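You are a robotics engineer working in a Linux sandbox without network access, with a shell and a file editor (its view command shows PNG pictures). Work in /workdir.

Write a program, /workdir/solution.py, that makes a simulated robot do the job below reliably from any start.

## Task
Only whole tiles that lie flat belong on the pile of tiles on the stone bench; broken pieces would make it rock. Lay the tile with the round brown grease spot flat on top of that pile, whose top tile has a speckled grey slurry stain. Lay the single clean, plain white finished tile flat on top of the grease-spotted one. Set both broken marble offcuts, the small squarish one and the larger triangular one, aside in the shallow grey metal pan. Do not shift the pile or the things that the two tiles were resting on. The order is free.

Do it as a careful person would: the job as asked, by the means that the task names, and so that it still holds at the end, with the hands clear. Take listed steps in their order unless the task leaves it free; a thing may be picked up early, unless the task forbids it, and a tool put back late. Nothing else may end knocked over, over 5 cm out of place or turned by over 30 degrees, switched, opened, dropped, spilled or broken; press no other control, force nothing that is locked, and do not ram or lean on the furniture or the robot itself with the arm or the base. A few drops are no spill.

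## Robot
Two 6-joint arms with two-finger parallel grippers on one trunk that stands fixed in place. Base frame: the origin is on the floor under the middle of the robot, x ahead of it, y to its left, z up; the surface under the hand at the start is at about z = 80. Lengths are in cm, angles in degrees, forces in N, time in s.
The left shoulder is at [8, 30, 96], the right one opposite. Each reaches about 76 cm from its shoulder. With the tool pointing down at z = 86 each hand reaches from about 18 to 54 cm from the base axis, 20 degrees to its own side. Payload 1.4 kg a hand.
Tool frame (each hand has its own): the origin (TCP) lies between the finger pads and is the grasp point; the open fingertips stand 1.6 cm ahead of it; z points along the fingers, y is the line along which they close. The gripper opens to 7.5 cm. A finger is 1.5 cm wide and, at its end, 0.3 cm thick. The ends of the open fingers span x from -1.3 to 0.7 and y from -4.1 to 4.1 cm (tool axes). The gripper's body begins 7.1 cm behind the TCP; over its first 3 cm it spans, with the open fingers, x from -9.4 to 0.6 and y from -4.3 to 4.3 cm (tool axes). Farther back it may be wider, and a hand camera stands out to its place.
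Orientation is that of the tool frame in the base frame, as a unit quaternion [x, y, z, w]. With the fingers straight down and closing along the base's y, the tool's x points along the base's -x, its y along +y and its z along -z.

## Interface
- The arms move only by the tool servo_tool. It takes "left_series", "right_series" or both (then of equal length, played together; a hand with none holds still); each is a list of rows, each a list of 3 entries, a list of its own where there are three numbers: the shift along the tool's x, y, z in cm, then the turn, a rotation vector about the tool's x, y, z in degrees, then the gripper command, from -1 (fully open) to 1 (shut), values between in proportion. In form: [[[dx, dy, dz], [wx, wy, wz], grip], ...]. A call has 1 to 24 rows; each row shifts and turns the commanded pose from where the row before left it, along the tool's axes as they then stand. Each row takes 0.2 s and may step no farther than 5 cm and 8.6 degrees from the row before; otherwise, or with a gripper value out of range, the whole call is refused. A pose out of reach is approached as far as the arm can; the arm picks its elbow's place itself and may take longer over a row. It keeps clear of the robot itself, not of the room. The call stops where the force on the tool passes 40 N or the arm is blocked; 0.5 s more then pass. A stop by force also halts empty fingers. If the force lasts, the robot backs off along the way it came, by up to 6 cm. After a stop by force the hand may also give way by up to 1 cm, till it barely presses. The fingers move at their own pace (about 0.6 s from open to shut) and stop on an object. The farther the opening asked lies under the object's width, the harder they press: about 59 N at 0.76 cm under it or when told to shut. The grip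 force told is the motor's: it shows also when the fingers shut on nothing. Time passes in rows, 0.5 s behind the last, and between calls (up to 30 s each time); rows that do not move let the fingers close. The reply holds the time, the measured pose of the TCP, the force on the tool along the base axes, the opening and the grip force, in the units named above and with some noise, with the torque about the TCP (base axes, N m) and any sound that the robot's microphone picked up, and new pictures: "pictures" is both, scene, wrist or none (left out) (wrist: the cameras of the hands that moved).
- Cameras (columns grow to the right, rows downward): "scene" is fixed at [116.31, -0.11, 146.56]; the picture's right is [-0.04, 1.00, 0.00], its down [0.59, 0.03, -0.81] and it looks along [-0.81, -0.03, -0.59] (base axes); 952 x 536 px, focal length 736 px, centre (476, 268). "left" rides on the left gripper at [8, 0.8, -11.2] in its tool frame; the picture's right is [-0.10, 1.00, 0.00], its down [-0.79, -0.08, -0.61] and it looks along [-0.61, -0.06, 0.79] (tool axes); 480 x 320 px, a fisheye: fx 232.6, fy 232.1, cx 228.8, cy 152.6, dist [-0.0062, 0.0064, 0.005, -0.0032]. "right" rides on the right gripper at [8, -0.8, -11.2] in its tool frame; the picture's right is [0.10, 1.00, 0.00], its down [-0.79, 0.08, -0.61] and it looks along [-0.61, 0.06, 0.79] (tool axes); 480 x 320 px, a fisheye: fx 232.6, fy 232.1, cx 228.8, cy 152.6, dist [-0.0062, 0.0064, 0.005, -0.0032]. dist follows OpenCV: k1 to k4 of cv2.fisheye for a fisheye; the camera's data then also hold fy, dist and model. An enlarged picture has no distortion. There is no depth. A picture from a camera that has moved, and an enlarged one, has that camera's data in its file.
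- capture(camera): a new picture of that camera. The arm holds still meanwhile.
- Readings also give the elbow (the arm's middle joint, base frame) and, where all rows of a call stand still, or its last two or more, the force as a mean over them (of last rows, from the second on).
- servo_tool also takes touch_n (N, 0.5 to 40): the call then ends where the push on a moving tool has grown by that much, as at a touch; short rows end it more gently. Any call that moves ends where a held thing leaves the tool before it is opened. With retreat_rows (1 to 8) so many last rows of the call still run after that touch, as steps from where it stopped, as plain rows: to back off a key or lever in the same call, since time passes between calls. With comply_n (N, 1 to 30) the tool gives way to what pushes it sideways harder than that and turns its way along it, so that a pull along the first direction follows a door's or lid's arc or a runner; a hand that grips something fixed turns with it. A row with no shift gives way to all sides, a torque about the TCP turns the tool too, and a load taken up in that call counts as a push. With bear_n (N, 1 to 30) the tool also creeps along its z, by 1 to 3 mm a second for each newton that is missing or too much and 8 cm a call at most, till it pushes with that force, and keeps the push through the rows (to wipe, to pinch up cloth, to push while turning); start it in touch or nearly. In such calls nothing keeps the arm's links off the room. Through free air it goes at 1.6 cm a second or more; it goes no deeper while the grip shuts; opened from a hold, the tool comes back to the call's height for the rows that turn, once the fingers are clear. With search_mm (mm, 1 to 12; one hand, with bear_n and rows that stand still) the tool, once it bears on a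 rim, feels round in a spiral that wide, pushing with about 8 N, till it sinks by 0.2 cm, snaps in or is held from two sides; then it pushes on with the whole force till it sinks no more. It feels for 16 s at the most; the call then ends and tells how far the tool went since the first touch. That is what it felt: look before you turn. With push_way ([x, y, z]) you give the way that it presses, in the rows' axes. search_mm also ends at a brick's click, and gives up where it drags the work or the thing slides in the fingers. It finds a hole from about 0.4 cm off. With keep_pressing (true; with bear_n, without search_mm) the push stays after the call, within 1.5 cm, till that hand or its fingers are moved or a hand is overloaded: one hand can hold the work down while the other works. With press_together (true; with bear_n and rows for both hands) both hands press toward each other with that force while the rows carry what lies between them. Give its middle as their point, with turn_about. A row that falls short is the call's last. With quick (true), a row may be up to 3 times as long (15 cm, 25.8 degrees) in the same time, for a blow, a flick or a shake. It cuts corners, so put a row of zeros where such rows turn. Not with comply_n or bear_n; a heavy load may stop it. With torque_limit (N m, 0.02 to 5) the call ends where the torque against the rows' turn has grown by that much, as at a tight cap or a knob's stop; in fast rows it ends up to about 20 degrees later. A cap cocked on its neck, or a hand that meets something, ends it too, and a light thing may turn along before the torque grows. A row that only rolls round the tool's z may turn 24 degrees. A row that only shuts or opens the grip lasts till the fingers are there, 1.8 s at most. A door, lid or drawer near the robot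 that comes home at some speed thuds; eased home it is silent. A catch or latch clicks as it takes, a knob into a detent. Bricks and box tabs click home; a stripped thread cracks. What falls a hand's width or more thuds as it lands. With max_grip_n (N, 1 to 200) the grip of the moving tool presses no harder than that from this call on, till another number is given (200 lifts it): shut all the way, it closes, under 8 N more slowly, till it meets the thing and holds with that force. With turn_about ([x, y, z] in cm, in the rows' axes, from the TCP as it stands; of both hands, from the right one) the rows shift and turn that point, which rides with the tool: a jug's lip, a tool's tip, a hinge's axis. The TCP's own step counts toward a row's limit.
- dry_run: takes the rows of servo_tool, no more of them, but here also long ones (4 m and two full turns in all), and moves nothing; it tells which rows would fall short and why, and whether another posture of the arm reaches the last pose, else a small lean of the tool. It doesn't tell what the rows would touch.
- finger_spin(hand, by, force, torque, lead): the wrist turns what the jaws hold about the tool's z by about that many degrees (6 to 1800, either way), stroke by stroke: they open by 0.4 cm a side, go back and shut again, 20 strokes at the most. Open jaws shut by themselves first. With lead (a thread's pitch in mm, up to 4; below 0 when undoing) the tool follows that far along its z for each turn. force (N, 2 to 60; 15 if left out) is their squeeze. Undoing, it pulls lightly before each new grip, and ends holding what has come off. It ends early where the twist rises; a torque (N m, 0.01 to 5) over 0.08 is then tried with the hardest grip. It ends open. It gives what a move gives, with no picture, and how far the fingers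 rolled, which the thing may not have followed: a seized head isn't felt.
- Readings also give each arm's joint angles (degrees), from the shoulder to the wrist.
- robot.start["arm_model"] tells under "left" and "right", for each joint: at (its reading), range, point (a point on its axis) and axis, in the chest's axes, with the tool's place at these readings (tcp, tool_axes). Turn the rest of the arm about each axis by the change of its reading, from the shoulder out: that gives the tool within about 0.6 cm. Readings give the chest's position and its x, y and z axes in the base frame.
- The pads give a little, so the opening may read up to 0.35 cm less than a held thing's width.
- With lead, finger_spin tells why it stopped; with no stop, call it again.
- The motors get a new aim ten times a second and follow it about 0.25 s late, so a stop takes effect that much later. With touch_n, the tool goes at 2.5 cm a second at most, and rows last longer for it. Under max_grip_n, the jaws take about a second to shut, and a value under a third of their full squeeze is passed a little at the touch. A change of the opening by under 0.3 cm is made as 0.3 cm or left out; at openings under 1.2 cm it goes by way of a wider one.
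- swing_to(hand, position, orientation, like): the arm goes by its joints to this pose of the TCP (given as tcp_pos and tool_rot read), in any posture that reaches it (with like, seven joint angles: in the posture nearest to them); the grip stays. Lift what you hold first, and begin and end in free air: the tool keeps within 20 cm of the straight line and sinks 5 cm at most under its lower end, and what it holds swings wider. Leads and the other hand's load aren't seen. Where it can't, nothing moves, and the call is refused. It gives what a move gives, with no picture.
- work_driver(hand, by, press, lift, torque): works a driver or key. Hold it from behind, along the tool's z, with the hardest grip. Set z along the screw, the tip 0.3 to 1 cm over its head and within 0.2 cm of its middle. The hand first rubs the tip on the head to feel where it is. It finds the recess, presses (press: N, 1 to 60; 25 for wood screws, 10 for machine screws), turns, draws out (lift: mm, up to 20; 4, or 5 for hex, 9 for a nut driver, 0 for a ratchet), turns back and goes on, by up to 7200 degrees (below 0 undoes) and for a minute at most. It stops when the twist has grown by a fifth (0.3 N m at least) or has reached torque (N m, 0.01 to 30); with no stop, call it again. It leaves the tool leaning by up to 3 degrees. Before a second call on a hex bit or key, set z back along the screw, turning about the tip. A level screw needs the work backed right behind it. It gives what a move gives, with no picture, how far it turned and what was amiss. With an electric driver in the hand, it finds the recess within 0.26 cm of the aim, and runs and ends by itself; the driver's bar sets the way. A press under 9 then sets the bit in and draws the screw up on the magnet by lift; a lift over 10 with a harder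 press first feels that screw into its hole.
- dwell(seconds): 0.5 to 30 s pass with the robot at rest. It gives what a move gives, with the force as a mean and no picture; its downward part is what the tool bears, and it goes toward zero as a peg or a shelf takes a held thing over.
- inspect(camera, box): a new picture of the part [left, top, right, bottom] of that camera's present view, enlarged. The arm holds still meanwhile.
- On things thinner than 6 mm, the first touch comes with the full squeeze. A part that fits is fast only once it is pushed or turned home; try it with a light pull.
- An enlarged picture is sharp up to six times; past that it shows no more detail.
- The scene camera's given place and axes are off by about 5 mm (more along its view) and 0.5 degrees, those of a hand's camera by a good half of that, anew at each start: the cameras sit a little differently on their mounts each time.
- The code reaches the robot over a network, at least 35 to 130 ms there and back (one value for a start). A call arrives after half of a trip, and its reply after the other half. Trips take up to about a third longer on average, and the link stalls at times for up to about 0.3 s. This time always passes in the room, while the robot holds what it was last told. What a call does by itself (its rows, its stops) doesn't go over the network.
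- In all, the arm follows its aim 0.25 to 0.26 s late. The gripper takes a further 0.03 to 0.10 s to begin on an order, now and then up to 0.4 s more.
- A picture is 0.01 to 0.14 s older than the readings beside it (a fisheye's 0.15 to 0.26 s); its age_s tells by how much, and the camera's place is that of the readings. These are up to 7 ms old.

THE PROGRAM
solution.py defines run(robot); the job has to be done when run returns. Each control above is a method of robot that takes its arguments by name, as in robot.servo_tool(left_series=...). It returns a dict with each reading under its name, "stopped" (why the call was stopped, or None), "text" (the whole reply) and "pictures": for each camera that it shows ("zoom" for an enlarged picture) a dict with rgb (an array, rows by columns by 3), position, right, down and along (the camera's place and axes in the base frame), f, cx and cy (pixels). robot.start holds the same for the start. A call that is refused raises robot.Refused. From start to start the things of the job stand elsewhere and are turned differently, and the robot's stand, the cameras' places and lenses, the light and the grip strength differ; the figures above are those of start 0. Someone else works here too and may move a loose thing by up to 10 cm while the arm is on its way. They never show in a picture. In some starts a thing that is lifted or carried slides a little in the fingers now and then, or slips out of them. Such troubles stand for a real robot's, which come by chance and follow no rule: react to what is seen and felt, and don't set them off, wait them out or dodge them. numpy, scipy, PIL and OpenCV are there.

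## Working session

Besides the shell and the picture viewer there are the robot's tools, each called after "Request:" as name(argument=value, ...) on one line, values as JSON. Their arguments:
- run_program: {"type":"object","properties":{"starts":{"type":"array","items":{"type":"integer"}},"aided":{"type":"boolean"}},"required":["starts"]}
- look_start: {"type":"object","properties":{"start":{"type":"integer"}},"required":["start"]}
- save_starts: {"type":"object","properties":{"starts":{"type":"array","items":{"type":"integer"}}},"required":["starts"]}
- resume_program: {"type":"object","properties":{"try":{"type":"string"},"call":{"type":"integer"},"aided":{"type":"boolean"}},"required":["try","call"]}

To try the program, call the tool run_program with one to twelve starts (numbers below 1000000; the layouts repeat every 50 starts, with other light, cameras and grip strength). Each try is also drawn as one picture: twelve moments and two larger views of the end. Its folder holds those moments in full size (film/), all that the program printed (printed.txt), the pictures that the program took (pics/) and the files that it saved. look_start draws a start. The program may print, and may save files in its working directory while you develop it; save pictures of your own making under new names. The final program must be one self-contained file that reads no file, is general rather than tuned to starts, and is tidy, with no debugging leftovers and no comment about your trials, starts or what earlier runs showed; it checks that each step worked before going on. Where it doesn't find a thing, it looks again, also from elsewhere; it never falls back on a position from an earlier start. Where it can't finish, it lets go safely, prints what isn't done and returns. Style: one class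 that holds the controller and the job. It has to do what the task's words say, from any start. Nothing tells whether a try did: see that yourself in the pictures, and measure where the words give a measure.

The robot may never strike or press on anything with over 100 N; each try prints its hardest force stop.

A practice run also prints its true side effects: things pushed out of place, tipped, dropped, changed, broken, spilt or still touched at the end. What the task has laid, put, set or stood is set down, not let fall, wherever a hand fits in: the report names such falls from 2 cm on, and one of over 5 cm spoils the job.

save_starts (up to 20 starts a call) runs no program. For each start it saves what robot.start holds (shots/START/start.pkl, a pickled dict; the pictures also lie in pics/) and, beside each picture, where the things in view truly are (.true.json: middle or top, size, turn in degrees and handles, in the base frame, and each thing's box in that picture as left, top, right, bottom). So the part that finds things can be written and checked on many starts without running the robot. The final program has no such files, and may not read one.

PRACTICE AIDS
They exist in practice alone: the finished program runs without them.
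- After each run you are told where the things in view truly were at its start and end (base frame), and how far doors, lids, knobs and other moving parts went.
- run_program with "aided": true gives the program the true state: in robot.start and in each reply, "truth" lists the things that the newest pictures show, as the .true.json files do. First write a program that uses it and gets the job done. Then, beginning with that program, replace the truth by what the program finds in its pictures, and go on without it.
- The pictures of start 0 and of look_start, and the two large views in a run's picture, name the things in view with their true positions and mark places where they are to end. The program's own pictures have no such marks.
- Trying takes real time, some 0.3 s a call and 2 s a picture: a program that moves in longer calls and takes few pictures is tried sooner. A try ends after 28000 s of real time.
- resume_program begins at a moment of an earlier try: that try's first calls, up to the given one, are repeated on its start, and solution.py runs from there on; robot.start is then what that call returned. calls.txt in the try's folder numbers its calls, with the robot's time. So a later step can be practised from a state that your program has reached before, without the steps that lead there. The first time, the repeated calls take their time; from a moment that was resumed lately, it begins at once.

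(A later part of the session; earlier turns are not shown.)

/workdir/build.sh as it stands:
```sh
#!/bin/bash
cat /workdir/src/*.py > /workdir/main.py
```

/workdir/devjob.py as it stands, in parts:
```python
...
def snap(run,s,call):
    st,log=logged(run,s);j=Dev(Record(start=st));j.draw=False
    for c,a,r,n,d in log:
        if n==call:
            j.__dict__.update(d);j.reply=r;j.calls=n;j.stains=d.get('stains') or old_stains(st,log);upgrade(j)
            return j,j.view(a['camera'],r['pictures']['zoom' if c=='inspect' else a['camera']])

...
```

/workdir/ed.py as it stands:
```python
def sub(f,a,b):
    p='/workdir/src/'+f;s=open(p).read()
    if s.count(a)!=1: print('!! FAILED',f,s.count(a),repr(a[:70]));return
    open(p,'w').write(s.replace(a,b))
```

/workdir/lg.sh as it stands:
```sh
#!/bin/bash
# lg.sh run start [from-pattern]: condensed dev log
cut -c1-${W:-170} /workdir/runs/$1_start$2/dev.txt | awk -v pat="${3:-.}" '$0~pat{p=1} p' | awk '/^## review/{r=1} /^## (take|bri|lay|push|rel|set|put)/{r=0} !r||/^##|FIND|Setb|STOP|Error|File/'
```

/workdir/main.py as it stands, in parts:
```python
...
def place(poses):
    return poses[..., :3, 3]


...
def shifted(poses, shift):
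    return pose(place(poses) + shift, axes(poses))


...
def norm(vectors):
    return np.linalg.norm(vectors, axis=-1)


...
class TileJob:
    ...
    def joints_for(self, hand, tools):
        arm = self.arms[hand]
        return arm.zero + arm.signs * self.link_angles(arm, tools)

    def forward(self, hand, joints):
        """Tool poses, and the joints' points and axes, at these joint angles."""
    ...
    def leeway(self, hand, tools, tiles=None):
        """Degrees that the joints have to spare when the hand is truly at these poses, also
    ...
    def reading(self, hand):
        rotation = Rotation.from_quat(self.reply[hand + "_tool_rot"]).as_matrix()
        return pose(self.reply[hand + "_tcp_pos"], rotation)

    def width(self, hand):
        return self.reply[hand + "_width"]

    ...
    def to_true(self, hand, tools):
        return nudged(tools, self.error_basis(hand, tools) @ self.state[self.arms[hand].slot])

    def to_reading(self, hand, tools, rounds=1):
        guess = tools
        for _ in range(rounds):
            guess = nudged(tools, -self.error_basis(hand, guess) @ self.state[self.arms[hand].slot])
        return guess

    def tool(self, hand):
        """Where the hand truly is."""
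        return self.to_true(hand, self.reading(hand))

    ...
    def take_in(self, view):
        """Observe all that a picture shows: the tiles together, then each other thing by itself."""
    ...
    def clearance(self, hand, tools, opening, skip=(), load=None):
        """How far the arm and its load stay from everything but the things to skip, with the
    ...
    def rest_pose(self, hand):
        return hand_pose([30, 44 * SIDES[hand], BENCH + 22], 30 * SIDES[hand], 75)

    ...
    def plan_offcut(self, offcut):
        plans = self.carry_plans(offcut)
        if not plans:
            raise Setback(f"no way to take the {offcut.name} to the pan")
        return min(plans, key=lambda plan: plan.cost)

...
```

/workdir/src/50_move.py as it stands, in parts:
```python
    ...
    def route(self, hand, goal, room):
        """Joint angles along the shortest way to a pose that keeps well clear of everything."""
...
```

```bash
cd /workdir && cat src/4*.py | head -420; cat devjob.py
```

```text
    # -------------------------------------------------------------- free space

    def prism(self, thing):
        """The upright prism that a thing takes up, as outline, bottom and top."""
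        where = self.where(thing)
        if thing.fallen:
            corners = apply(where, slab_corners(thing.outline))
            return corners[ConvexHull(corners[:, :2]).vertices, :2], corners[:, 2].min(), corners[:, 2].max()
        top = place(where)[2]
        return apply(where, at_height(thing.outline, 0))[:, :2], top - thing.height, top

    @staticmethod
    def rim(slab):
        """Points along the lower edges of a tile or offcut, in its own axes."""
        sides = np.roll(slab.outline, 1, 0) - slab.outline
        return at_height(np.concatenate([slab.outline + share * sides for share in np.arange(6) / 6]), -SLAB)

    @staticmethod
    def finger_points(opening):
        points = []
        for z in [*np.arange(FINGER_TIP, -5, -0.65), FINGER_Z[0]]:
            spread = np.linspace(FINGER_EDGE, np.interp(z, FINGER_Z, FINGER_X), 3 + int(FINGER_TIP - z))
            depth = opening / 2 + np.array([0, np.interp(z, FINGER_Z, FINGER_THICK)])
            points += [[x, side * y, z] for x, y, side in product(spread, depth, (-1, 1))]
        return np.array(points)

    def arm_balls(self, hand, tools, opening):
        """The arm as balls (centres, radii); the fingers come first, as bare points."""
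        fingers = self.finger_points(opening)
        rail = list(product(np.linspace(-8.4, -0.4, 5), np.linspace(-3.2, 3.2, 5), [-8.0]))
        barrel = [[-4.4, 0, z] for z in (-11, -14, -17, -20)]
        stalk = [[x, 0, -11.4] for x in (0, 2, 4, 6)] + [place(self.arms[hand].mount)]
        local = np.concatenate([fingers, rail, barrel, [[-8.2, 0, -10]], stalk])
        radii = [0.0] * len(fingers) + [1.3] * len(rail) + [3.3] * 4 + [2.0] + [0.8] * 4 + [1.9]
        joints = self.joints_for(hand, tools)
        _, points, _ = self.forward(hand, np.where(np.isnan(joints), self.arms[hand].at, joints))
        shares = np.linspace(0, 0.8, 5)[:, None]
        links = [points[..., i:i + 1, :] * (1 - shares) + points[..., i + 1:i + 2, :] * shares for i in (1, 2)]
        centres = np.concatenate([apply(tools, local), links[0][..., 2:, :], links[1], points[..., 3:5, :]], -2)
        return centres, np.array(radii + [4.5] * 8 + [4.0] * 2)

    def solids(self, thing):
        """The prisms of which a thing is made: a pan has four walls, a rack a wider foot."""
        outline, bottom, top = whole = self.prism(thing)
        middle = outline.mean(0)
        if thing.kind == "pan":
            outer, inner = (middle + scale * (outline - middle) for scale in (1.03, 0.92))
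            return [(np.array([outer[i - 1], outer[i], inner[i], inner[i - 1]]), bottom, top) for i in range(4)]
        if thing.kind == "rack":
            return [whole, (middle + 1.08 * (outline - middle), bottom, bottom + 2)]
        return [whole]

    def room(self, points, skip=()):
        """How far points lie from the robot's trunk and from the things on the bench."""
        solids = [TRUNK] if "pile" in self.things else [TRUNK, UNSURVEYED]
        for thing in self.things.values():
            if thing.holder is None and thing.name not in skip:
                solids += self.solids(thing)
        return reduce(np.minimum, (distance(solid, points) for solid in solids))

    def clearance(self, hand, tools, opening, skip=(), load=None):
        """How far the arm and its load stay from everything but the things to skip, with the
        hand at these poses and the other one, if empty, at rest.  The fingers are allowed
        closer than the rest of the arm."""
        centres, radii = self.arm_balls(hand, tools, opening)
        bulky = radii > 0
        if load is not None:
            rim = self.rim(load)
            centres = np.concatenate([centres, apply(tools @ load.pose, rim)], -2)
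            radii, bulky = np.pad(radii, (0, len(rim))), np.pad(bulky, (0, len(rim)))
        gaps = np.minimum(centres[..., 2] - BENCH + 1.5 * ~bulky, self.room(centres, skip))
        other = HANDS[1 - HANDS.index(hand)]
        balls, sizes = self.arm_balls(other, self.tool(other) if self.arms[other].load else self.rest_pose(other), OPEN)
        apart = norm(centres[..., bulky, None, :] - balls[sizes > 1.5]) - sizes[sizes > 1.5] - 6
        gaps[..., bulky] = np.minimum(gaps[..., bulky], apart.min(-1))
        return (gaps - radii - 0.4 * bulky).min(-1)
import sys;sys.path.insert(0,'/workdir')
from off import *
import os,traceback,copy
def named(lst):
    d={}
    for t in lst:
        n={'slurry-stained tile':'pile','settling pan':'pan','drying rack':'rack','spare polishing wheel':'wheel'}.get(t['name'],t['name'])
        if n=='marble offcut': n='small offcut' if max(t['size'])<5 else 'triangular offcut'
        d[n]=t
    return d
class Dev(TileJob):
    n=0;calls=0;T={};log=[];draw=True
    def call(self,control,**a):
        self.calls+=1
        if self.calls>700: raise SystemExit('too many calls')
        if not hasattr(self,'cmd'): self.cmd={h:self.reading(h) for h in HANDS};self.soft=[]
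        r=super().call(control,**a)
        for h in HANDS:
            for d,w,g in a.get(h+'_series',[]): self.cmd[h]=self.cmd[h]@pose(d,turn(w))
            if h+'_series' in a: self.soft.append((self.calls,h,self.joints_for(h,self.cmd[h]),self.joints_for(h,self.reading(h)),self.strains(h,self.reading(h))[2],place(self.tool(h))))
        if control in('capture','inspect'):
            if 'truth' in r:
                tr=r['truth'];self.T={**self.T,**named(tr['things'] if isinstance(tr,dict) else tr)}
            self.log.append((control,a,{k:v for k,v in r.items() if k!='text'},self.calls,copy.deepcopy({k:getattr(self,k) for k in('state','doubt','things','arms','stacked','setbacks','T','stains','last_places')})))
        if r.get('stopped'): print('   STOPPED',self.calls,r['stopped'])
        return r
    def err(self,t):
        n={'rack':'rack','wheel':'wheel'}.get(t.kind,t.name)
        if n not in self.T: return ''
        T=self.T[n];w=self.where(t);c=apply(w,np.array([[0,0,-(t.height if t.name!='pile' else 1)/2]]))[0]
        return '%s/%.1f'%(np.round(c-T['centre'],2),(heading(w)+(0 if t.name in OFFCUTS else 90)-T['yaw']+90)%180-90)+(' tilt %.1f/%s'%(np.degrees(np.arccos(min(1,w[2,2]))),T['tilt']) if T['tilt'] or w[2,2]<.9999 else '')
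    def observe(self,view,things,*a,**k):
        things=list(things);before={h:self.tool(h) for h in HANDS}
        sh=super().observe(view,things,*a,**k)
        self.n+=1
        if not sh: return sh
        if self.draw: cv2.imwrite('o%04d_%s.jpg'%(self.calls,view.source),overlay(self,view,[t for t in self.things.values() if t.kind!='pan'],2 if view.source!='scene' else 1))
        print(' obs',self.calls,view.source[0],'' if view.source=='scene' else 'd%.1f'%norm(step_between(before[view.source],self.tool(view.source))[:3]),' | '.join('%s %.2f %s'%(str(t.name)[:4] if t.kind in('marble','offcut') else t.kind,sh[t.name],self.err(t)) for t in things if t.name in sh))
        return sh
    def reach(self,hand,goal,pace=2.,settle=0):
        super().reach(hand,goal,pace,settle)
        print(' reach',hand,'call',self.calls,place(goal),'miss',step_between(goal,self.tool(hand)),'F',self.reply[hand+'_contact_force'],'w',self.width(hand))
    def grip(self,hand,opening,steps=1):
        a=self.tool(hand);super().grip(hand,opening,steps)
        print(' grip',hand,'call',self.calls,opening,'->',self.width(hand),self.reply[hand+'_grip_force'],'moved',step_between(a,self.tool(hand)),'F',self.reply[hand+'_contact_force'])
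    def bear(self,hand,share):
        a=self.tool(hand);r=super().bear(hand,share)
        print(' bear',hand,'call',self.calls,share,'moved',step_between(a,self.tool(hand)),'F',self.reply[hand+'_contact_force'],self.reply[hand+'_grip_force']);return r
    def dump(self): pickle.dump((self.robot.start,self.log),open('log.pkl','wb'));pickle.dump(self.soft,open('soft.pkl','wb'))

    def find_pan(self,views):
        r=super().find_pan(views);print('FIND pan',self.calls,len(views),r,r and self.err(self.things['pan']));return r
    def confirm_pan(self,v):
        r=super().confirm_pan(v);print('FIND confirm pan',self.calls,r,self.err(self.things['pan']));return r
    def find_offcut(self,name,views):
        r=super().find_offcut(name,views);print('FIND',name,self.calls,len(views),r,r and self.err(self.things[name]));return r
    def find_tile(self,name,views):
        r=super().find_tile(name,views);print('FIND',name,self.calls,len(views),r,r and self.err(self.things[name]));return r
    def fit_slab(self,outline,views,near):
        r=super().fit_slab(outline,views,near);print('FIND slab',self.calls,len(outline),'%.3f'%r[0],place(r[1]),r[1][:3,2]);return r
for _n in 'drag_offcut take_tile lay_tile release_tile push_tile take_offcut set_offcut_down review put_back bring'.split():
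    def _w(self,*a,_n=_n,**k):
        print('##',_n,self.calls,'t=%.0f'%self.reply['t'],[getattr(x,'name',x) for x in a if not isinstance(x,np.ndarray)]);return getattr(TileJob,_n)(self,*a,**k)
    setattr(Dev,_n,_w)
def devrun(robot,draw=True):
    sys.stdout=open('dev.txt','w',buffering=1)
    j=Dev(robot);j.draw=draw;t0=time.process_time()
    try: j.work()
    except (Exception,SystemExit): traceback.print_exc(file=sys.stdout)
    print('END calls',j.calls,'t=%.0f'%j.reply['t'],'cpu %.0f'%(time.process_time()-t0))
    j.dump();sys.stdout.close();sys.stdout=sys.__stdout__
    print(''.join(l for l in open('dev.txt') if l.startswith(('Setback','Not done','Done','END','Traceback','   STOP')))[-1200:])

def upgrade(j):
    for t in j.things.values(): t.fallen=getattr(t,'fallen',False)
    for a in j.arms.values(): a.squeeze=getattr(a,'squeeze',200)
    j.stains=j.stains or {'pile':.24,TILES[0]:.4,TILES[1]:.04}
def old_stains(st,log):
    j=TileJob(Record(start=st));k=next(i for i,l in enumerate(log) if 'pile' in l[4]['things']);j.__dict__.update(copy.deepcopy(log[k][4]));upgrade(j);views=[]
    for c,a,r,n,d in log[:k]:
        j.reply={**j.reply,**r};views.append(j.view(a['camera'],r['pictures']['zoom' if c=='inspect' else a['camera']]))
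    return {n:j.stain(views,j.things[n]) for n in('pile',*TILES)}
def snap(run,s,call):
    st,log=logged(run,s);j=Dev(Record(start=st));j.draw=False
    for c,a,r,n,d in log:
        if n==call:
            j.__dict__.update(d);j.reply=r;j.calls=n;j.stains=d.get('stains') or old_stains(st,log);upgrade(j)
            return j,j.view(a['camera'],r['pictures']['zoom' if c=='inspect' else a['camera']])

def devresume(robot,run,s,call,review=False,drop=False):
    sys.stdout=open('dev.txt','w',buffering=1)
    j,v=snap(run,s,call);start=j.robot.start;j.draw=True
    if drop: j.last_places={o[0]:o[1] for o in pickle.load(open(f'/workdir/runs/{run:03d}_start{s}/drop.pkl','rb'))[1]}
    class Wrap:
        def __getattr__(s,k): return start if k=='start' else getattr(robot,k)
    j.reply={**j.reply,**robot.start};j.robot=Wrap();j.survey=j.review if review else (lambda:0);t0=time.process_time()
    try: j.work()
    except (Exception,SystemExit): traceback.print_exc(file=sys.stdout)
    print('END calls',j.calls,'t=%.0f'%j.reply['t'],'cpu %.0f'%(time.process_time()-t0))
    j.dump();sys.stdout.close();sys.stdout=sys.__stdout__
    print(''.join(l for l in open('dev.txt') if l.startswith(('Setback','Not done','Done','END','Traceback','   STOP')))[-1200:])
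```

```bash
cd /workdir && cat src/50_move.py src/80_job.py; W=170 ./lg.sh 053 262 | tail -62
```

```text
    # -------------------------------------------------------------- moving

    def call(self, control, **arguments):
        self.reply = {**self.reply, **getattr(self.robot, control)(**arguments)}
        return self.reply

    def steer(self, hand, aims):
        """Send the steps from each aim to the next.  False if the hand was stopped on the way."""
        sizes = norm(step_between(aims[:-1], aims[1:]).reshape(-1, 2, 3))
        aims = np.concatenate([aims[:1], *map(self.between, aims, aims[1:], (sizes / ROW).max(1).astype(int) + 1)])
        steps = step_between(aims[:-1], aims[1:]).reshape(-1, 2, 3) @ axes(aims[:-1])
        arm = self.arms[hand]
        grip = float(np.clip(1 - 2 * arm.opening / OPEN, -1, 1))
        rows = [[*step.tolist(), grip] for step in steps]
        for first in range(0, len(rows), 24):
            if self.call("servo_tool", **{hand + "_series": rows[first:first + 24]}, max_grip_n=arm.squeeze)["stopped"]:
                return False
        return True

    def send(self, hand, path):
        """Lead the hand from its present reading through these.  Each joint's aim runs ahead by
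        as much as friction holds it back, so it changes sides where the joint turns round."""
        arm, path = self.arms[hand], np.concatenate([self.reading(hand)[None], path])
        leads = [arm.lead]
        for change in np.nan_to_num(np.diff(self.joints_for(hand, path), axis=0)):
            leads.append(np.clip(leads[-1] + 5 * change, -FRICTION, FRICTION))
        arm.lead = leads[-1]
        return self.steer(hand, self.to_command(hand, path, np.array(leads)))

    def bear(self, hand, share):
        """Take up a share of the load's weight, or hand it over, without moving."""
        before = self.to_command(hand, self.reading(hand))
        self.arms[hand].borne = share
        after = self.to_command(hand, self.reading(hand))
        return self.steer(hand, np.concatenate([before[None], self.between(before, after, 5)]))

    def grip(self, hand, opening, steps=1):
        """Open or shut the fingers on the spot."""
        for value in np.linspace(self.width(hand), opening, steps + 1)[1:]:
            self.arms[hand].opening = value
            self.send(hand, np.array([self.reading(hand)] * 2))

    def shut(self, hand, width, squeeze):
        """Close the fingers gently to a thing's width, and then squeeze with a single order;
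        a small last step might be left out, and the grip would stay weak."""
        self.arms[hand].squeeze = squeeze
        self.grip(hand, width, steps=max(1, int((self.width(hand) - width) / 0.6)))
        self.grip(hand, 0.0)

    @staticmethod
    def between(start, end, count):
        return nudged(start, np.linspace(0, 1, count + 1)[1:, None] * step_between(start, end))

    def line(self, hand, goal, pace=2.0, settle=0):
        """Move straight to a true pose, so many cm a row, and then work off the joints' lag."""
        goal = self.to_reading(hand, goal, 3)
        for attempt in range(settle + 1):
            step = step_between(self.reading(hand), goal)
            if attempt and norm(step[:3]) < 0.12 and norm(step[3:]) < 0.5:
                break
            count = int(max(norm(step[:3]), norm(step[3:]) / 2.5) / min(pace, 3.0)) + 1
            if not self.send(hand, self.between(self.reading(hand), goal, count)):
                return False
        return True

    def reach(self, hand, goal, pace=2.0, settle=0):
        if not self.line(hand, goal, pace, settle):
            raise Setback(f"the {hand} hand was stopped: {self.reply['stopped']}")

    def creep(self, hand, goal, pace, settle):
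        """Move straight in short legs, each of which makes up for what the last one missed."""
        here = self.tool(hand)
        for leg in self.between(here, goal, int(norm(place(goal) - place(here)) / 1.6) + 1)[:-1]:
            self.reach(hand, leg, pace)
        self.reach(hand, goal, pace, settle)

    def route(self, hand, goal, room):
        """Joint angles along the shortest way to a pose that keeps well clear of everything."""
        arm, here = self.arms[hand], self.tool(hand)
        opening = max(self.width(hand), arm.opening)

        def joints(tool):
            return self.joints_for(hand, self.to_reading(hand, tool, 3))

        def eased(tool):
            options = [shifted(tool, rise * UP - back * tool[:3, 2])
                       for rise, back in ((6, 0), (12, 0), (0, 6), (8, 6), (16, 6))]
            return [[]] + [[joints(option)] for option in options if self.leeway(hand, option) > 0]

        start, end = self.joints_for(hand, self.reading(hand)), joints(goal)
        if np.isnan(start).any():
            start = np.array(self.reply[hand + "_joint angles"])[JOINTS]
        middles = [[], [joints(self.rest_pose(hand))], [(start + end) / 2 - [0, 20, 10, -20, 0, 0]]]
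        ways = [np.array([start, *first, *middle, *last, end])
                for first, middle, last in product(eased(here), middles, eased(goal))]
        ways.sort(key=lambda way: norm(np.diff(way, axis=0)).sum())
        need = np.minimum(self.clearance(hand, np.array([here, goal]), opening, load=arm.load) - 0.2, room)
        best, best_spare = None, -1.0
        for way in ways:
            way = np.concatenate([np.linspace(a, b, int(np.abs(b - a).max() / 4) + 2)
                                  for a, b in zip(way, way[1:])])
            if np.isnan(way).any() or (way[1:] < arm.limits[:, 0] - 3).any() or (way[1:] > arm.limits[:, 1] + 3).any():
                continue
            tools = self.to_true(hand, self.forward(hand, way)[0])
            wanted = np.minimum(room, (need + 0.15 * norm(place(tools)[:, None] - place(tools)[[0, -1]])).min(1))
            spare = (self.clearance(hand, tools, opening, load=arm.load) - wanted).min()
            if spare > best_spare:
                best, best_spare = way, spare
            if spare >= 0:
                break
        if best is None:
            raise Setback(f"the {hand} hand finds no clear way")
        return best

    def travel(self, hand, goal, room=3.0, pace=3.2):
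        """Bring the hand to a true pose through free air, by its joints."""
        way = self.route(hand, goal, room)
        fine = np.concatenate([np.linspace(a, b, 8, endpoint=False) for a, b in zip(way, way[1:])] + [way[-1:]])
        tools = self.forward(hand, fine)[0]
        steps = step_between(tools[:-1], tools[1:])
        rows = np.cumsum(np.maximum(norm(steps[:, :3]), norm(steps[:, 3:]) / 2.2)) / pace
        marks = np.linspace(0, rows[-1], int(rows[-1]) + 2)[1:]
        path = tools[1:][np.minimum(np.searchsorted(rows, marks), len(rows) - 1)]
        if not self.send(hand, path):
            raise Setback(f"the {hand} hand was stopped: {self.reply['stopped']}")
        self.reach(hand, goal)

    def rest_pose(self, hand):
        return hand_pose([30, 44 * SIDES[hand], BENCH + 22], 30 * SIDES[hand], 75)

    def rest(self, hand):
        if norm(place(self.tool(hand)) - place(self.rest_pose(hand))) > 4:
            self.travel(hand, self.rest_pose(hand))

    def make_room_for(self, hand):
        other = HANDS[1 - HANDS.index(hand)]
        if self.arms[other].load is None:
            self.rest(other)

    # -------------------------------------------------------------- looking

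    def capture(self, source):
        return self.view(source, self.call("capture", camera=source)["pictures"][source])

    def zoom_view(self, thing, margin=20):
        """An enlarged picture of the part of the scene camera's view that holds a thing."""
        spots = pixels(self.scene, self.camera("scene"), apply(self.where(thing), at_height(1.25 * thing.outline, 0)))
        size = np.array(self.scene["rgb"].shape[1::-1])
        low, high = np.maximum(spots.min(0) - margin, 0), np.minimum(spots.max(0) + margin, size)
        if (high - low < 1.5 * margin).any():
            return None
        box = [int(edge) for edge in (*low, *high)]
        return self.view("scene", self.call("inspect", camera="scene", box=box)["pictures"]["zoom"])

    def look(self, hand):
        """Update the things, and the arm, from the hand's camera."""
        return self.take_in(self.capture(hand))

    def watch(self, things, need=FOUND):
        """Update each of the things from an enlarged scene picture."""
        shares = {}
        for thing in things:
            view = self.zoom_view(thing)
            shares.update(self.observe(view, [thing], need) if view else {})
        return shares

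    def sight(self, hand, thing, close=False):
        """Make sure with the hand's camera, or else the scene's, that a thing is where it was or
        close to there.  From close by, the fingers and their shadow may hide much of it, and
        steep faces hardly stand out from the bench."""
        view = self.capture(hand)
        if self.take_in(view).get(thing.name, close) >= (0.3 if close else FOUND) or thing.fallen:
            return
        if not close:
            self.loosen(thing, [1, 1, 0.05, 0, 0, 5])
            if self.observe(view, [thing], need=0.7).get(thing.name, 0) >= 0.7:
                return
        if self.watch([thing], need=0.7).get(thing.name, 0) < 0.7:
            raise Setback(f"the {thing.name} is not where it was")
        self.look(hand)

    def follow(self, hand, thing):
        """Look from so close that little of a thing may show; if hardly any does, it has gone."""
        if self.look(hand).get(thing.name, 1) < 0.2 and not thing.fallen:
            raise Setback(f"the {thing.name} is not where it was")

    def approach(self, thing, planner):
        """Bring a hand to where it sees a thing closely, until the plan made from there holds."""
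        hand = None
        for _ in range(4):
            plan = planner(thing)
            step = step_between(self.tool(plan.hand), plan.path[0])
            if plan.hand == hand and norm(step[:3]) < 3 and norm(step[3:]) < 15:
                self.arms[hand].opening = plan.opening
                return plan
            hand = plan.hand
            self.make_room_for(hand)
            self.arms[hand].opening = plan.opening
            self.travel(hand, plan.path[0])
            self.sight(hand, thing)
        return plan

    # -------------------------------------------------------------- the job

    def is_done(self, name):
        if name in TILES:
            return name in self.stacked
        return {name, "pan"} <= self.things.keys() and self.in_pan(self.things[name])

    def left_to_do(self):
        return [name for name in (*OFFCUTS, *TILES) if not self.is_done(name)]

    def held(self):
        return [arm.load for arm in self.arms.values() if arm.load]

    def next_thing(self):
        """What is in a hand, or else what has given the least trouble and may be done now."""
        if self.held():
            return self.held()[0].name
        ready = [name for name in self.left_to_do()
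                 if self.setbacks[name] < PATIENCE and (name != TILES[1] or self.is_done(TILES[0]))]
        return min(ready, key=lambda name: self.setbacks[name], default=None)

    def bring(self, name):
        """Bring one thing to its place."""
        if not {name, "pan" if name in OFFCUTS else "pile"} <= self.things.keys():
            raise Setback(f"the {name} or its place was not found")
        (self.stow_offcut if name in OFFCUTS else self.stack_tile)(self.things[name])

    def back_off(self, hand):
        """Open an empty hand that is close to something and draw it back along its fingers."""
        tool = self.tool(hand)
        if self.clearance(hand, tool, OPEN) < 2:
            self.grip(hand, min(OPEN, self.width(hand) + 2))
            self.line(hand, shifted(tool, 6 * unit(0.2 * UP - tool[:3, 2])), pace=1.0)

    def put_back(self, thing):
        """Set a tile down where it was taken from, or an offcut on the bench."""
        if thing.name in OFFCUTS:
            self.park_offcut(thing)
            return
        hand = thing.holder
        for tool in self.carry_path(self.tool(hand), thing.origin @ np.linalg.inv(thing.pose))[1:]:
            self.line(hand, tool, pace=1.0, settle=2)
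        self.release_tile(thing, place(thing.origin)[2], 0)

    def free_hands(self, keep=False):
        """Note what has slipped out, put back what is still held (unless it is to be kept),
        and take the empty hands clear."""
        self.call("dwell", seconds=0.5)
        for thing in self.held():
            if self.width(thing.holder) < 0.4:
                self.let_go(thing, place(thing.origin)[2])
            elif not keep:
                self.put_back(thing)
        for hand in HANDS:
            if self.arms[hand].load is None:
                self.back_off(hand)

    def recover(self, name):
        """After a setback: go on once more with what is held, or else look everything over."""
        self.setbacks[name] += 1
        self.free_hands(keep=self.setbacks[name] % 2)
        if not self.held():
            self.review()

    def attempt(self, step, *arguments):
        """Run a step.  False after a setback, a refused call or a calculation that has no result."""
        try:
            step(*arguments)
        except (Setback, self.robot.Refused, ValueError) as setback:
            print("Setback:", setback)
            return False
        return True

    def work(self):
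        """Bring each thing to its place, until a last look finds them all there."""
        if self.attempt(self.survey) or self.attempt(self.survey):
            for _ in range(ATTEMPTS):
                name = self.next_thing()
                if name is None:
                    break
                if not self.attempt(self.bring, name):
                    self.attempt(self.recover, name)
                elif not self.left_to_do():
                    self.attempt(self.review)
        self.attempt(self.free_hands)
        for hand in HANDS:
            self.attempt(self.rest, hand)
        print("Not done: " + ", ".join(self.left_to_do()) if self.left_to_do() else "Done.")


def run(robot):
    TileJob(robot).work()
 reach left call 205 [40.92  4.11 92.49] miss [ 0.04  0.14 -0.06  0.32 -0.16  0.28] F [-4.9, 2.2, -1.2] w 7.48
 reach left call 206 [42.35  4.12 92.49] miss [-0.46 -0.06 -0.02  0.21  0.87 -0.3 ] F [-7.8, 4.7, -1.9] w 7.48
 reach left call 207 [43.78  4.14 92.49] miss [-0.24 -0.09 -0.04 -0.    0.69 -0.58] F [-0.2, -1.4, 1.3] w 7.48
 reach left call 208 [45.22  4.15 92.48] miss [-0.04 -0.07 -0.02 -0.28 -0.12 -0.28] F [-8.8, 5.8, -1.4] w 7.48
 reach left call 209 [39.45  4.15 92.5 ] miss [ 0.73  0.07  0.02 -0.1  -1.13  0.78] F [4.8, -3.5, 1.2] w 7.48
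 reach left call 210 [39.45  4.15 97.5 ] miss [ 0.07 -0.05 -0.05 -0.16 -0.77  0.28] F [1.5, -1.2, -1.4] w 7.48
 obs 211 s  fini 0.82 [ 0.6  -0.36 -0.07]/-0.6
## bring 211 t=283 ['small offcut']
## take_offcut 211 t=283 ['small offcut']
 reach left call 213 [37.34  3.51 89.61] miss [-0.05  0.01 -0.02  0.04  0.16 -0.13] F [0.6, -0.7, 3.0] w 5.88
 obs 214 l d0.0 fini 0.97 [ 0.6  -0.37 -0.08]/-0.6
 obs 214 l d0.1 rack 0.88 [ 0.43 -0.97 -0.12]/0.1
 obs 214 l d0.0 wheel 0.90 [ 0.45 -0.4  -0.07]/-0.2
 obs 214 l d0.1 tria 1.00 [-0.31 -1.1  -0.16]/-0.3
 obs 214 l d0.0 smal 0.94 [ 0.16 -0.5  -0.07]/-0.1
 reach left call 216 [41.14  4.03 85.95] miss [ 0.07 -0.1  -0.05 -0.17 -0.36  0.05] F [-0.5, -1.4, -1.0] w 5.88
 obs 217 l d0.0 fini 0.83 [ 0.6  -0.36 -0.07]/-0.6
 obs 217 l d0.0 rack 0.98 [ 0.44 -0.96 -0.12]/0.1
 obs 217 l d0.0 wheel 0.95 [ 0.44 -0.4  -0.07]/-0.2
 obs 217 l d0.1 tria 0.98 [-0.3  -1.1  -0.16]/-0.3
 obs 217 l d0.0 smal 1.00 [ 0.17 -0.49 -0.08]/-0.1
 reach left call 220 [41.14  4.04 83.94] miss [ 0.19 -0.31  0.14 -0.66 -0.53 -0.04] F [0.0, -1.7, -0.8] w 5.88
 obs 221 l d0.0 rack 0.91 [ 0.44 -0.97 -0.12]/0.1
 obs 221 l d0.0 wheel 0.97 [ 0.43 -0.39 -0.07]/-0.2
 obs 221 l d0.1 tria 0.96 [-0.3  -1.1  -0.16]/-0.3
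 obs 221 l d0.0 smal 0.97 [ 0.18 -0.49 -0.08]/-0.1
 reach left call 224 [41.15  4.04 81.93] miss [-0.02 -0.06  0.04 -0.14 -0.2   0.03] F [-2.5, 2.2, 0.1] w 5.88
 obs 225 l d0.0 rack 1.00 [ 0.44 -0.98 -0.12]/0.1
 obs 225 l d0.0 wheel 0.97 [ 0.43 -0.39 -0.07]/-0.2
 obs 225 l d0.0 tria 1.00 [-0.29 -1.09 -0.16]/-0.3
 obs 225 l d0.0 smal 0.97 [ 0.19 -0.49 -0.09]/-0.1
 reach left call 227 [41.16  4.04 81.93] miss [ 0.04 -0.13 -0.02 -0.07 -0.06  0.08] F [-0.3, 2.4, 2.2] w 5.88
 reach left call 228 [41.16  4.04 81.38] miss [ 0.02  0.09  0.08 -0.01 -0.05  0.22] F [-0.8, -0.5, 3.0] w 5.88
 grip left call 231 3.6349009947066144 -> 4.26 24.9 moved [ 0.09  0.06 -0.02 -0.04 -0.27 -0.16] F [-1.9, 0.8, 2.2]
 grip left call 232 0.0 -> 4.26 25.1 moved [ 0.01  0.   -0.   -0.   -0.   -0.  ] F [-2.1, 1.5, 1.9]
 reach left call 234 [41.28  4.19 85.53] miss [ 0.19 -0.14  0.31 -0.54 -0.41 -0.13] F [1.5, -4.2, -0.9] w 4.26
 obs 235 l d0.1 fini 0.70 [ 0.6  -0.35 -0.06]/-0.6
 obs 235 l d0.0 rack 0.95 [ 0.44 -0.97 -0.12]/0.1
 obs 235 l d0.0 wheel 0.93 [ 0.42 -0.39 -0.07]/-0.2
 obs 235 l d0.1 tria 1.00 [-0.29 -1.09 -0.16]/-0.3
 obs 235 l d0.0 smal 0.71 [ 0.28 -0.4  -0.08]/0.8 tilt 0.4/1
 reach left call 237 [ 34.01 -12.95  85.87] miss [ 0.22  0.12  0.06  0.16 -0.28  0.49] F [1.1, -1.3, -0.8] w 4.26
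 obs 238 l d0.1 fini 0.96 [ 0.6  -0.35 -0.06]/-0.6
 obs 238 l d0.1 rack 0.95 [ 0.45 -0.97 -0.12]/-0.0
 obs 238 l d0.0 wheel 0.95 [ 0.42 -0.39 -0.07]/-0.2
 obs 238 l d0.1 tria 0.89 [-0.3  -1.07 -0.15]/-0.3
 obs 238 l d0.0 smal 0.86 [ 0.23 -0.6  -0.18]/0.3 tilt 1.5/1
FIND confirm pan 239 True [-0.   -0.55  0.  ]/-1.5
## set_offcut_down 239 t=322 ['small offcut']
 reach left call 241 [ 33.7  -12.69  85.9 ] miss [ 0.03  0.07  0.22 -0.06 -0.14  0.17] F [1.2, -6.0, -1.4] w 4.26
 reach left call 243 [ 33.7  -12.69  83.9 ] miss [-0.    0.07  0.16 -0.08  0.12  0.17] F [-2.0, 7.2, -0.6] w 4.26
 reach left call 245 [ 33.7  -12.69  81.9 ] miss [ 0.04 -0.03 -0.02 -0.01  0.01 -0.31] F [0.5, -3.4, -0.3] w 4.26
 grip left call 247 5.66 -> 5.66 0.1 moved [ 0.02 -0.07  0.02 -0.09 -0.11 -0.05] F [0.9, -2.3, 0.5]
 reach left call 249 [ 33.7  -12.69  85.9 ] miss [-0.1  -0.09  0.08 -0.   -0.18 -0.29] F [1.7, -5.8, -0.3] w 5.66
 reach left call 251 [ 29.92 -13.19  89.86] miss [-0.03 -0.01  0.   -0.07  0.08 -0.08] F [-0.2, 2.1, -1.9] w 5.66
 obs 252 l d0.1 fini 0.93 [ 0.6  -0.36 -0.07]/-0.6
 obs 252 l d0.1 rack 0.90 [ 0.45 -0.97 -0.12]/-0.0
 obs 252 l d0.0 wheel 0.95 [ 0.42 -0.39 -0.07]/-0.2
 obs 252 l d0.1 tria 0.98 [-0.3  -1.06 -0.15]/-0.4
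 obs 252 l d0.0 smal 1.00 [ 0.13 -0.63 -0.18]/-0.1
## review 252 t=335 []
FIND pan 277 9 True [-0.25 -0.25  0.  ]/0.0
```

```bash
cd /workdir && cat > q9.py <<'E'
from devjob import *
j,v=snap(53,262,80)
j.take_in(v)
np.set_printoptions(precision=2,suppress=True,linewidth=170)
hand='right';arm=j.arms[hand];here=j.tool(hand);goal=j.rest_pose(hand);room=3.0
print(here,j.reply['right_joint angles'],arm.limits)
opening=max(j.width(hand),arm.opening)
def joints(tool): return j.joints_for(hand,j.to_reading(hand,tool,3))
def eased(tool):
    options=[shifted(tool,rise*UP-back*tool[:3,2]) for rise,back in ((6,0),(12,0),(0,6),(8,6),(16,6))]
    print([round(float(j.leeway(hand,o)),1) for o in options])
    return [[]]+[[joints(o)] for o in options if j.leeway(hand,o)>0]
start,end=j.joints_for(hand,j.reading(hand)),joints(goal)
print(start,end)
middles=[[],[joints(j.rest_pose(hand))],[(start+end)/2-[0,20,10,-20,0,0]]]
ways=[np.array([start,*f,*m,*l,end]) for f,m,l in product(eased(here),middles,eased(goal))]
ways.sort(key=lambda way: norm(np.diff(way,axis=0)).sum())
need=np.minimum(j.clearance(hand,np.array([here,goal]),opening,load=arm.load)-0.2,room);print(need)
for way in ways[:60]:
    n=len(way)
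    way=np.concatenate([np.linspace(a,b,int(np.abs(b-a).max()/4)+2) for a,b in zip(way,way[1:])])
    if np.isnan(way).any() or (way[1:]<arm.limits[:,0]-3).any() or (way[1:]>arm.limits[:,1]+3).any():
        print('limits');continue
    tools=j.to_true(hand,j.forward(hand,way)[0])
    wanted=np.minimum(room,(need+0.15*norm(place(tools)[:,None]-place(tools)[[0,-1]])).min(1))
    c=j.clearance(hand,tools,opening,load=arm.load)
    print(n,'%.2f'%(c-wanted).min(),'%.2f'%c.min(),(c-wanted).argmin(),len(c),place(tools)[(c-wanted).argmin()])
p=j.plan_offcut(j.things['small offcut']);print(p.hand,place(p.path[0]),p.cost)
E
timeout 300 python q9.py
```

```text
 obs 80 r d0.2 fini 1.00 [ 0.53 -0.32 -0.29]/-0.2 | pile 1.00 [ 0.54 -0.47 -0.3 ]/-0.2
 obs 80 r d0.0 wheel 0.76 [ 0.52 -0.9   0.03]/-0.2
 obs 80 r d0.0 tria 0.74 [-0.31 -1.38 -0.21]/-0.9
 obs 80 r d0.0 smal 0.94 [ 0.25 -0.58  0.01]/-0.5
[[ 0.83 -0.54  0.15 41.31]
 [-0.53 -0.84 -0.1   4.46]
 [ 0.18  0.   -0.98 91.13]
 [ 0.    0.    0.    1.  ]] [52.9, 56.2, 0.0, 39.8, 85.3, 100.7, -97.3] [[-148.  173.]
 [ -88.  118.]
 [   2.  175.]
 [ -88.   88.]
 [   2.  178.]
 [-118.  118.]]
[ 52.99  56.28  39.71  85.31 100.82 -97.19] [-28.4   -0.73  96.29  72.37  91.1   -0.98]
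[-90.0, -90.0, -90.0, -90.0, -90.0]
[1.6, -15.6, 2.1, -21.3, -90.0]
[2.9 3. ]
2 -2.27 0.73 2 26 [43.92 -0.7  92.81]
3 -2.27 0.73 2 28 [43.92 -0.7  92.81]
limits
3 -1.80 1.20 2 31 [43.87 -0.74 93.28]
3 -1.90 1.10 2 32 [43.93 -0.68 93.2 ]
limits
limits
4 -2.27 0.73 2 36 [43.92 -0.7  92.81]
4 -2.27 0.73 2 38 [43.92 -0.7  92.81]
left [41.34  3.71 91.25] 53.12785986422489
```

```bash
cd /workdir && cp -r src src_bak10 && cat > e_.py <<'E'
from ed import sub
sub('50_move.py','''            return [[]] + [[joints(option)] for option in options if self.leeway(hand, option) > 0]
''','''            reached = [[joints(option)] for option in options if self.leeway(hand, option) > 0]
            return [[], *reached] + [[joints(tool) - [0, 10, 0, 0, 0, 0]]] * (len(reached) < 3)
''')
E
python e_.py && ./build.sh && cat > q10.py <<'E'
from devjob import *
j,v=snap(53,262,80)
j.take_in(v)
np.set_printoptions(precision=2,suppress=True,linewidth=170)
hand='right'
way=j.route(hand,j.rest_pose(hand),3.0)
tools=j.to_true(hand,j.forward(hand,way)[0])
print(np.c_[way,place(tools),j.clearance(hand,tools,7.5)])
E
timeout 300 python q10.py
```

```text
 obs 80 r d0.2 fini 1.00 [ 0.53 -0.32 -0.29]/-0.2 | pile 1.00 [ 0.54 -0.47 -0.3 ]/-0.2
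 obs 80 r d0.0 wheel 0.76 [ 0.52 -0.9   0.03]/-0.2
 obs 80 r d0.0 tria 0.74 [-0.31 -1.38 -0.21]/-0.9
 obs 80 r d0.0 smal 0.94 [ 0.25 -0.58  0.01]/-0.5
[[ 52.99  56.28  39.71  85.31 100.82 -97.19  41.31   4.46  91.13   2.84]
 [ 52.99  52.95  39.71  85.31 100.82 -97.19  41.42   4.65  93.92   3.33]
 [ 52.99  49.61  39.71  85.31 100.82 -97.19  41.43   4.7   96.72   5.41]
 [ 52.99  46.28  39.71  85.31 100.82 -97.19  41.34   4.62  99.51   5.81]
 [ 52.99  46.28  39.71  85.31 100.82 -97.19  41.34   4.62  99.51   5.81]
 [ 49.74  44.4   41.97  84.79 100.43 -93.34  42.69   1.98  99.91   6.05]
 [ 46.48  42.52  44.24  84.27 100.04 -89.5   43.82  -0.7  100.28   6.28]
 [ 43.22  40.64  46.5   83.76  99.65 -85.65  44.75  -3.4  100.62   6.51]
 [ 39.97  38.76  48.76  83.24  99.26 -81.8   45.48  -6.1  100.94   6.72]
 [ 36.71  36.88  51.02  82.72  98.87 -77.95  46.    -8.79 101.23   6.92]
 [ 33.46  35.    53.29  82.2   98.49 -74.1   46.32 -11.45 101.49   7.1 ]
 [ 30.2   33.12  55.55  81.69  98.1  -70.25  46.47 -14.07 101.73   7.28]
 [ 26.95  31.24  57.81  81.17  97.71 -66.4   46.43 -16.62 101.95   7.43]
 [ 23.69  29.36  60.08  80.65  97.32 -62.56  46.22 -19.1  102.14   7.58]
 [ 20.43  27.48  62.34  80.13  96.93 -58.71  45.86 -21.5  102.3    7.71]
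 [ 17.18  25.6   64.6   79.62  96.54 -54.86  45.35 -23.81 102.44   7.83]
 [ 13.92  23.72  66.87  79.1   96.15 -51.01  44.71 -26.01 102.56   7.95]
 [ 10.67  21.84  69.13  78.58  95.76 -47.16  43.95 -28.11 102.65   8.06]
 [  7.41  19.96  71.39  78.06  95.38 -43.31  43.08 -30.09 102.71   8.16]
 [  4.15  18.08  73.66  77.55  94.99 -39.46  42.12 -31.95 102.76   8.25]
 [  0.9   16.2   75.92  77.03  94.6  -35.62  41.08 -33.69 102.78   8.34]
 [ -2.36  14.32  78.18  76.51  94.21 -31.77  39.97 -35.31 102.78   8.41]
 [ -5.61  12.44  80.44  75.99  93.82 -27.92  38.8  -36.8  102.75   8.48]
 [ -8.87  10.55  82.71  75.48  93.43 -24.07  37.59 -38.17 102.71   8.53]
 [-12.12   8.67  84.97  74.96  93.04 -20.22  36.35 -39.42 102.64   8.58]
 [-15.38   6.79  87.23  74.44  92.66 -16.37  35.08 -40.55 102.55   8.61]
 [-18.64   4.91  89.5   73.93  92.27 -12.52  33.81 -41.57 102.45   8.63]
 [-21.89   3.03  91.76  73.41  91.88  -8.68  32.53 -42.48 102.32   8.65]
 [-25.15   1.15  94.02  72.89  91.49  -4.83  31.26 -43.29 102.17   8.65]
 [-28.4   -0.73  96.29  72.37  91.1   -0.98  30.   -44.   102.     8.64]]
```

```bash
cd /workdir && cat > e_.py <<'E'
from ed import sub
sub('50_move.py','''        def eased(tool):
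            options''','''        def eased(tool, angles):
            """Waypoints above or behind a pose; near the end of its reach the arm lifts at the shoulder."""
            options''')
sub('50_move.py','''            return [[], *reached] + [[joints(tool) - [0, 10, 0, 0, 0, 0]]] * (len(reached) < 3)
''','''            if len(reached) < 3:
                reached.append([angles - [0, 10, 0, 0, 0, 0]])
            return [[], *reached]
''')
sub('50_move.py','product(eased(here), middles, eased(goal))','product(eased(here, start), middles, eased(goal, end))')
E
python e_.py && ./build.sh && timeout 300 python q10.py | tail -31 | head -6; sed -n '/def route/,/return best/p' main.py; sed -n '/def joints_for/,/def to_command/p' main.py
```

```text
 obs 80 r d0.0 smal 0.94 [ 0.25 -0.58  0.01]/-0.5
[[ 52.99  56.28  39.71  85.31 100.82 -97.19  41.31   4.46  91.13   2.84]
 [ 52.99  52.95  39.71  85.31 100.82 -97.19  41.42   4.65  93.92   3.33]
 [ 52.99  49.61  39.71  85.31 100.82 -97.19  41.43   4.7   96.72   5.41]
 [ 52.99  46.28  39.71  85.31 100.82 -97.19  41.34   4.62  99.51   5.81]
 [ 52.99  46.28  39.71  85.31 100.82 -97.19  41.34   4.62  99.51   5.81]
    def route(self, hand, goal, room):
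        """Joint angles along the shortest way to a pose that keeps well clear of everything."""
        arm, here = self.arms[hand], self.tool(hand)
        opening = max(self.width(hand), arm.opening)

        def joints(tool):
            return self.joints_for(hand, self.to_reading(hand, tool, 3))

        def eased(tool, angles):
            """Waypoints above or behind a pose; near the end of its reach the arm lifts at the shoulder."""
            options = [shifted(tool, rise * UP - back * tool[:3, 2])
                       for rise, back in ((6, 0), (12, 0), (0, 6), (8, 6), (16, 6))]
            reached = [[joints(option)] for option in options if self.leeway(hand, option) > 0]
            if len(reached) < 3:
                reached.append([angles - [0, 10, 0, 0, 0, 0]])
            return [[], *reached]

        start, end = self.joints_for(hand, self.reading(hand)), joints(goal)
        if np.isnan(start).any():
            start = np.array(self.reply[hand + "_joint angles"])[JOINTS]
        middles = [[], [joints(self.rest_pose(hand))], [(start + end) / 2 - [0, 20, 10, -20, 0, 0]]]
        ways = [np.array([start, *first, *middle, *last, end])
                for first, middle, last in product(eased(here, start), middles, eased(goal, end))]
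        ways.sort(key=lambda way: norm(np.diff(way, axis=0)).sum())
        need = np.minimum(self.clearance(hand, np.array([here, goal]), opening, load=arm.load) - 0.2, room)
        best, best_spare = None, -1.0
        for way in ways:
            way = np.concatenate([np.linspace(a, b, int(np.abs(b - a).max() / 4) + 2)
                                  for a, b in zip(way, way[1:])])
            if np.isnan(way).any() or (way[1:] < arm.limits[:, 0] - 3).any() or (way[1:] > arm.limits[:, 1] + 3).any():
                continue
            tools = self.to_true(hand, self.forward(hand, way)[0])
            wanted = np.minimum(room, (need + 0.15 * norm(place(tools)[:, None] - place(tools)[[0, -1]])).min(1))
            spare = (self.clearance(hand, tools, opening, load=arm.load) - wanted).min()
            if spare > best_spare:
                best, best_spare = way, spare
            if spare >= 0:
                break
        if best is None:
            raise Setback(f"the {hand} hand finds no clear way")
        return best
    def joints_for(self, hand, tools):
        arm = self.arms[hand]
        return arm.zero + arm.signs * self.link_angles(arm, tools)

    def forward(self, hand, joints):
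        """Tool poses, and the joints' points and axes, at these joint angles."""
        arm = self.arms[hand]
        moved, points, directions = pose(np.zeros(joints.shape[:-1] + (3,))), [], []
        for i, (point, axis) in enumerate(zip(arm.points, arm.axes)):
            points.append(axes(moved) @ point + place(moved))
            directions.append(axes(moved) @ axis)
            rotation = turn(axis * (joints[..., i:i + 1] - arm.at[i]))
            moved = moved @ pose(point - rotation @ point, rotation)
        return moved @ arm.tool, np.stack(points, -2), np.stack(directions, -2)

    def leeway(self, hand, tools, tiles=None):
        """Degrees that the joints have to spare when the hand is truly at these poses, also
        while they bear tiles at the given poses."""
        low, high = self.arms[hand].limits.T + [[0, 0, 28, 0, 12, 0], [0, 0, 0, 0, -12, 0]]
        readings = self.to_reading(hand, tools)
        aims = [self.joints_for(hand, readings)]
        if tiles is not None:
            aims.append(aims[0] - SOFTNESS * self.strains(hand, readings, (TILE_MASS, place(tiles)))[2])
        return np.nan_to_num(np.minimum(aims - low, high - aims).min((0, -1)), nan=-90)

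    def stretch(self, hand, tools):
        """A cost for reaching far out, where the joints' friction and give tell most."""
        return 0.07 * np.maximum(norm((place(tools) - self.arms[hand].points[0])[..., :2]) - 52, 0) ** 2

    # -------------------------------------------------------------- readings and their errors

    def reading(self, hand):
        rotation = Rotation.from_quat(self.reply[hand + "_tool_rot"]).as_matrix()
        return pose(self.reply[hand + "_tcp_pos"], rotation)

    def width(self, hand):
        return self.reply[hand + "_width"]

    def strains(self, hand, tools, burden=None):
        """How a degree at each joint nudges the tool, and the joints' torques in N m from the
        arm's own weight and from its load or a supposed burden (mass, centre)."""
        arm = self.arms[hand]
        joints = self.joints_for(hand, tools)
        _, points, directions = self.forward(hand, np.where(np.isnan(joints), arm.at, joints))
        swings = np.radians(np.cross(directions, place(tools)[..., None, :] - points))

        def torques(link, mass, centre):
            moments = np.cross(centre[..., None, :] - points, -0.0981 * mass * UP)
            return (moments * directions).sum(-1) * (np.arange(6) <= link)

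        own = (torques(1, 1.5, points[..., 1:3, :].mean(-2)) + torques(2, 1.0, points[..., 2:4, :].mean(-2))
               + torques(3, 0.9, place(tools @ pose(arm.wrist)))
               + torques(5, 0.7, place(tools @ pose([-4.4, 0, -8.5]))))
        if burden is None and arm.load:
            burden = arm.borne * arm.load.mass, place(tools @ arm.load.pose)
        load = torques(5, *burden) if burden else 0 * own
        return np.concatenate([swings, directions], -1), own, load

    def error_basis(self, hand, tools):
        """How each of an arm's error terms nudges the tool: joint offsets, give under weight,
        the place of the arm's foot, the place of the TCP and a slow drift."""
        swings, own, load = self.strains(hand, tools)
        eye = np.broadcast_to(np.eye(3), axes(tools).shape)
        shifts, turns = np.concatenate([eye, 0 * eye], -1), np.concatenate([0 * eye, eye], -1)
        span = place(tools)[..., None, :] - self.arms[hand].points[0]
        foot = np.concatenate([np.radians(np.cross(eye, span)), eye], -1)
        tip = np.concatenate([np.swapaxes(axes(tools), -1, -2), 0 * eye], -1)
        give = (swings * (own + load)[..., None])[..., 1:, :]
        return np.swapaxes(np.concatenate([swings, give, shifts, foot, tip, shifts, turns], -2), -1, -2)

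    def to_command(self, hand, tools, leads=0):
```

Request:
resume_program(try="052_start262", call=77, aided=true)

```text
start 262: the program ran to its end; ended at 376 s after 200 calls; force stops 0; side effects: none; picture: runs/054_start262/film.png
truly, at the start (base frame, cm): grease-spotted tile middle [53.5, -15.2, 87.5], turned 90.0 degrees; slurry-stained tile middle [54.0, 5.0, 90.5], turned 90.0 degrees; finished tile middle [51.4, 27.5, 93.0], turned 90.0 degrees; marble offcut middle [41.9, 4.7, 80.5], turned -68.0 degrees; settling pan middle [37.0, -9.0, 81.1], turned 180.0 degrees; marble offcut middle [32.0, -23.9, 80.5], turned -86.0 degrees; drying rack middle [54.0, -20.0, 83.5], turned 90.0 degrees; spare polishing wheel middle [51.5, 27.9, 86.2], turned 90.0 degrees; batch card middle [63.0, -53.0, 80.1], turned -90.0 degrees; raw tile middle [54.0, 5.0, 88.5], turned 90.0 degrees; raw tile middle [54.0, 5.0, 89.5], turned 90.0 degrees; raw tile middle [54.0, 5.0, 87.5], turned 90.0 degrees; raw tile middle [54.0, 5.0, 84.5], turned 90.0 degrees; raw tile middle [54.0, 5.0, 83.5], turned 90.0 degrees; raw tile middle [54.0, 5.0, 82.5], turned 90.0 degrees; raw tile middle [54.0, 5.0, 81.5], turned 90.0 degrees
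truly, at the end (base frame, cm): grease-spotted tile middle [54.0, 5.2, 91.4], turned 90.0 degrees; slurry-stained tile middle [54.1, 5.0, 90.4], turned 90.0 degrees; finished tile middle [53.9, 4.8, 92.4], turned 90.0 degrees; marble offcut middle [34.5, -13.0, 80.9], turned 133.0 degrees; settling pan middle [37.0, -9.0, 81.1], turned 180.0 degrees; marble offcut middle [38.3, -7.7, 80.9], turned -38.0 degrees; spare polishing wheel middle [51.5, 27.9, 86.3], turned 90.0 degrees; drying rack middle [54.0, -20.0, 83.5], turned 90.0 degrees; batch card middle [63.0, -53.0, 80.1], turned -90.0 degrees; green belt button middle [63.0, 69.0, 88.2], slid to -0.0 (shut 0.0, open 0.5); rubber stamp middle [64.0, -64.0, 83.9], turned -90.0 degrees
truly, parts that move: green belt button slides from 0 (shut) to 5 (open) mm: -0 at the start, -0 to -0 on the way, -0 at the end
Done.
END calls 277 t=376 cpu 43
```

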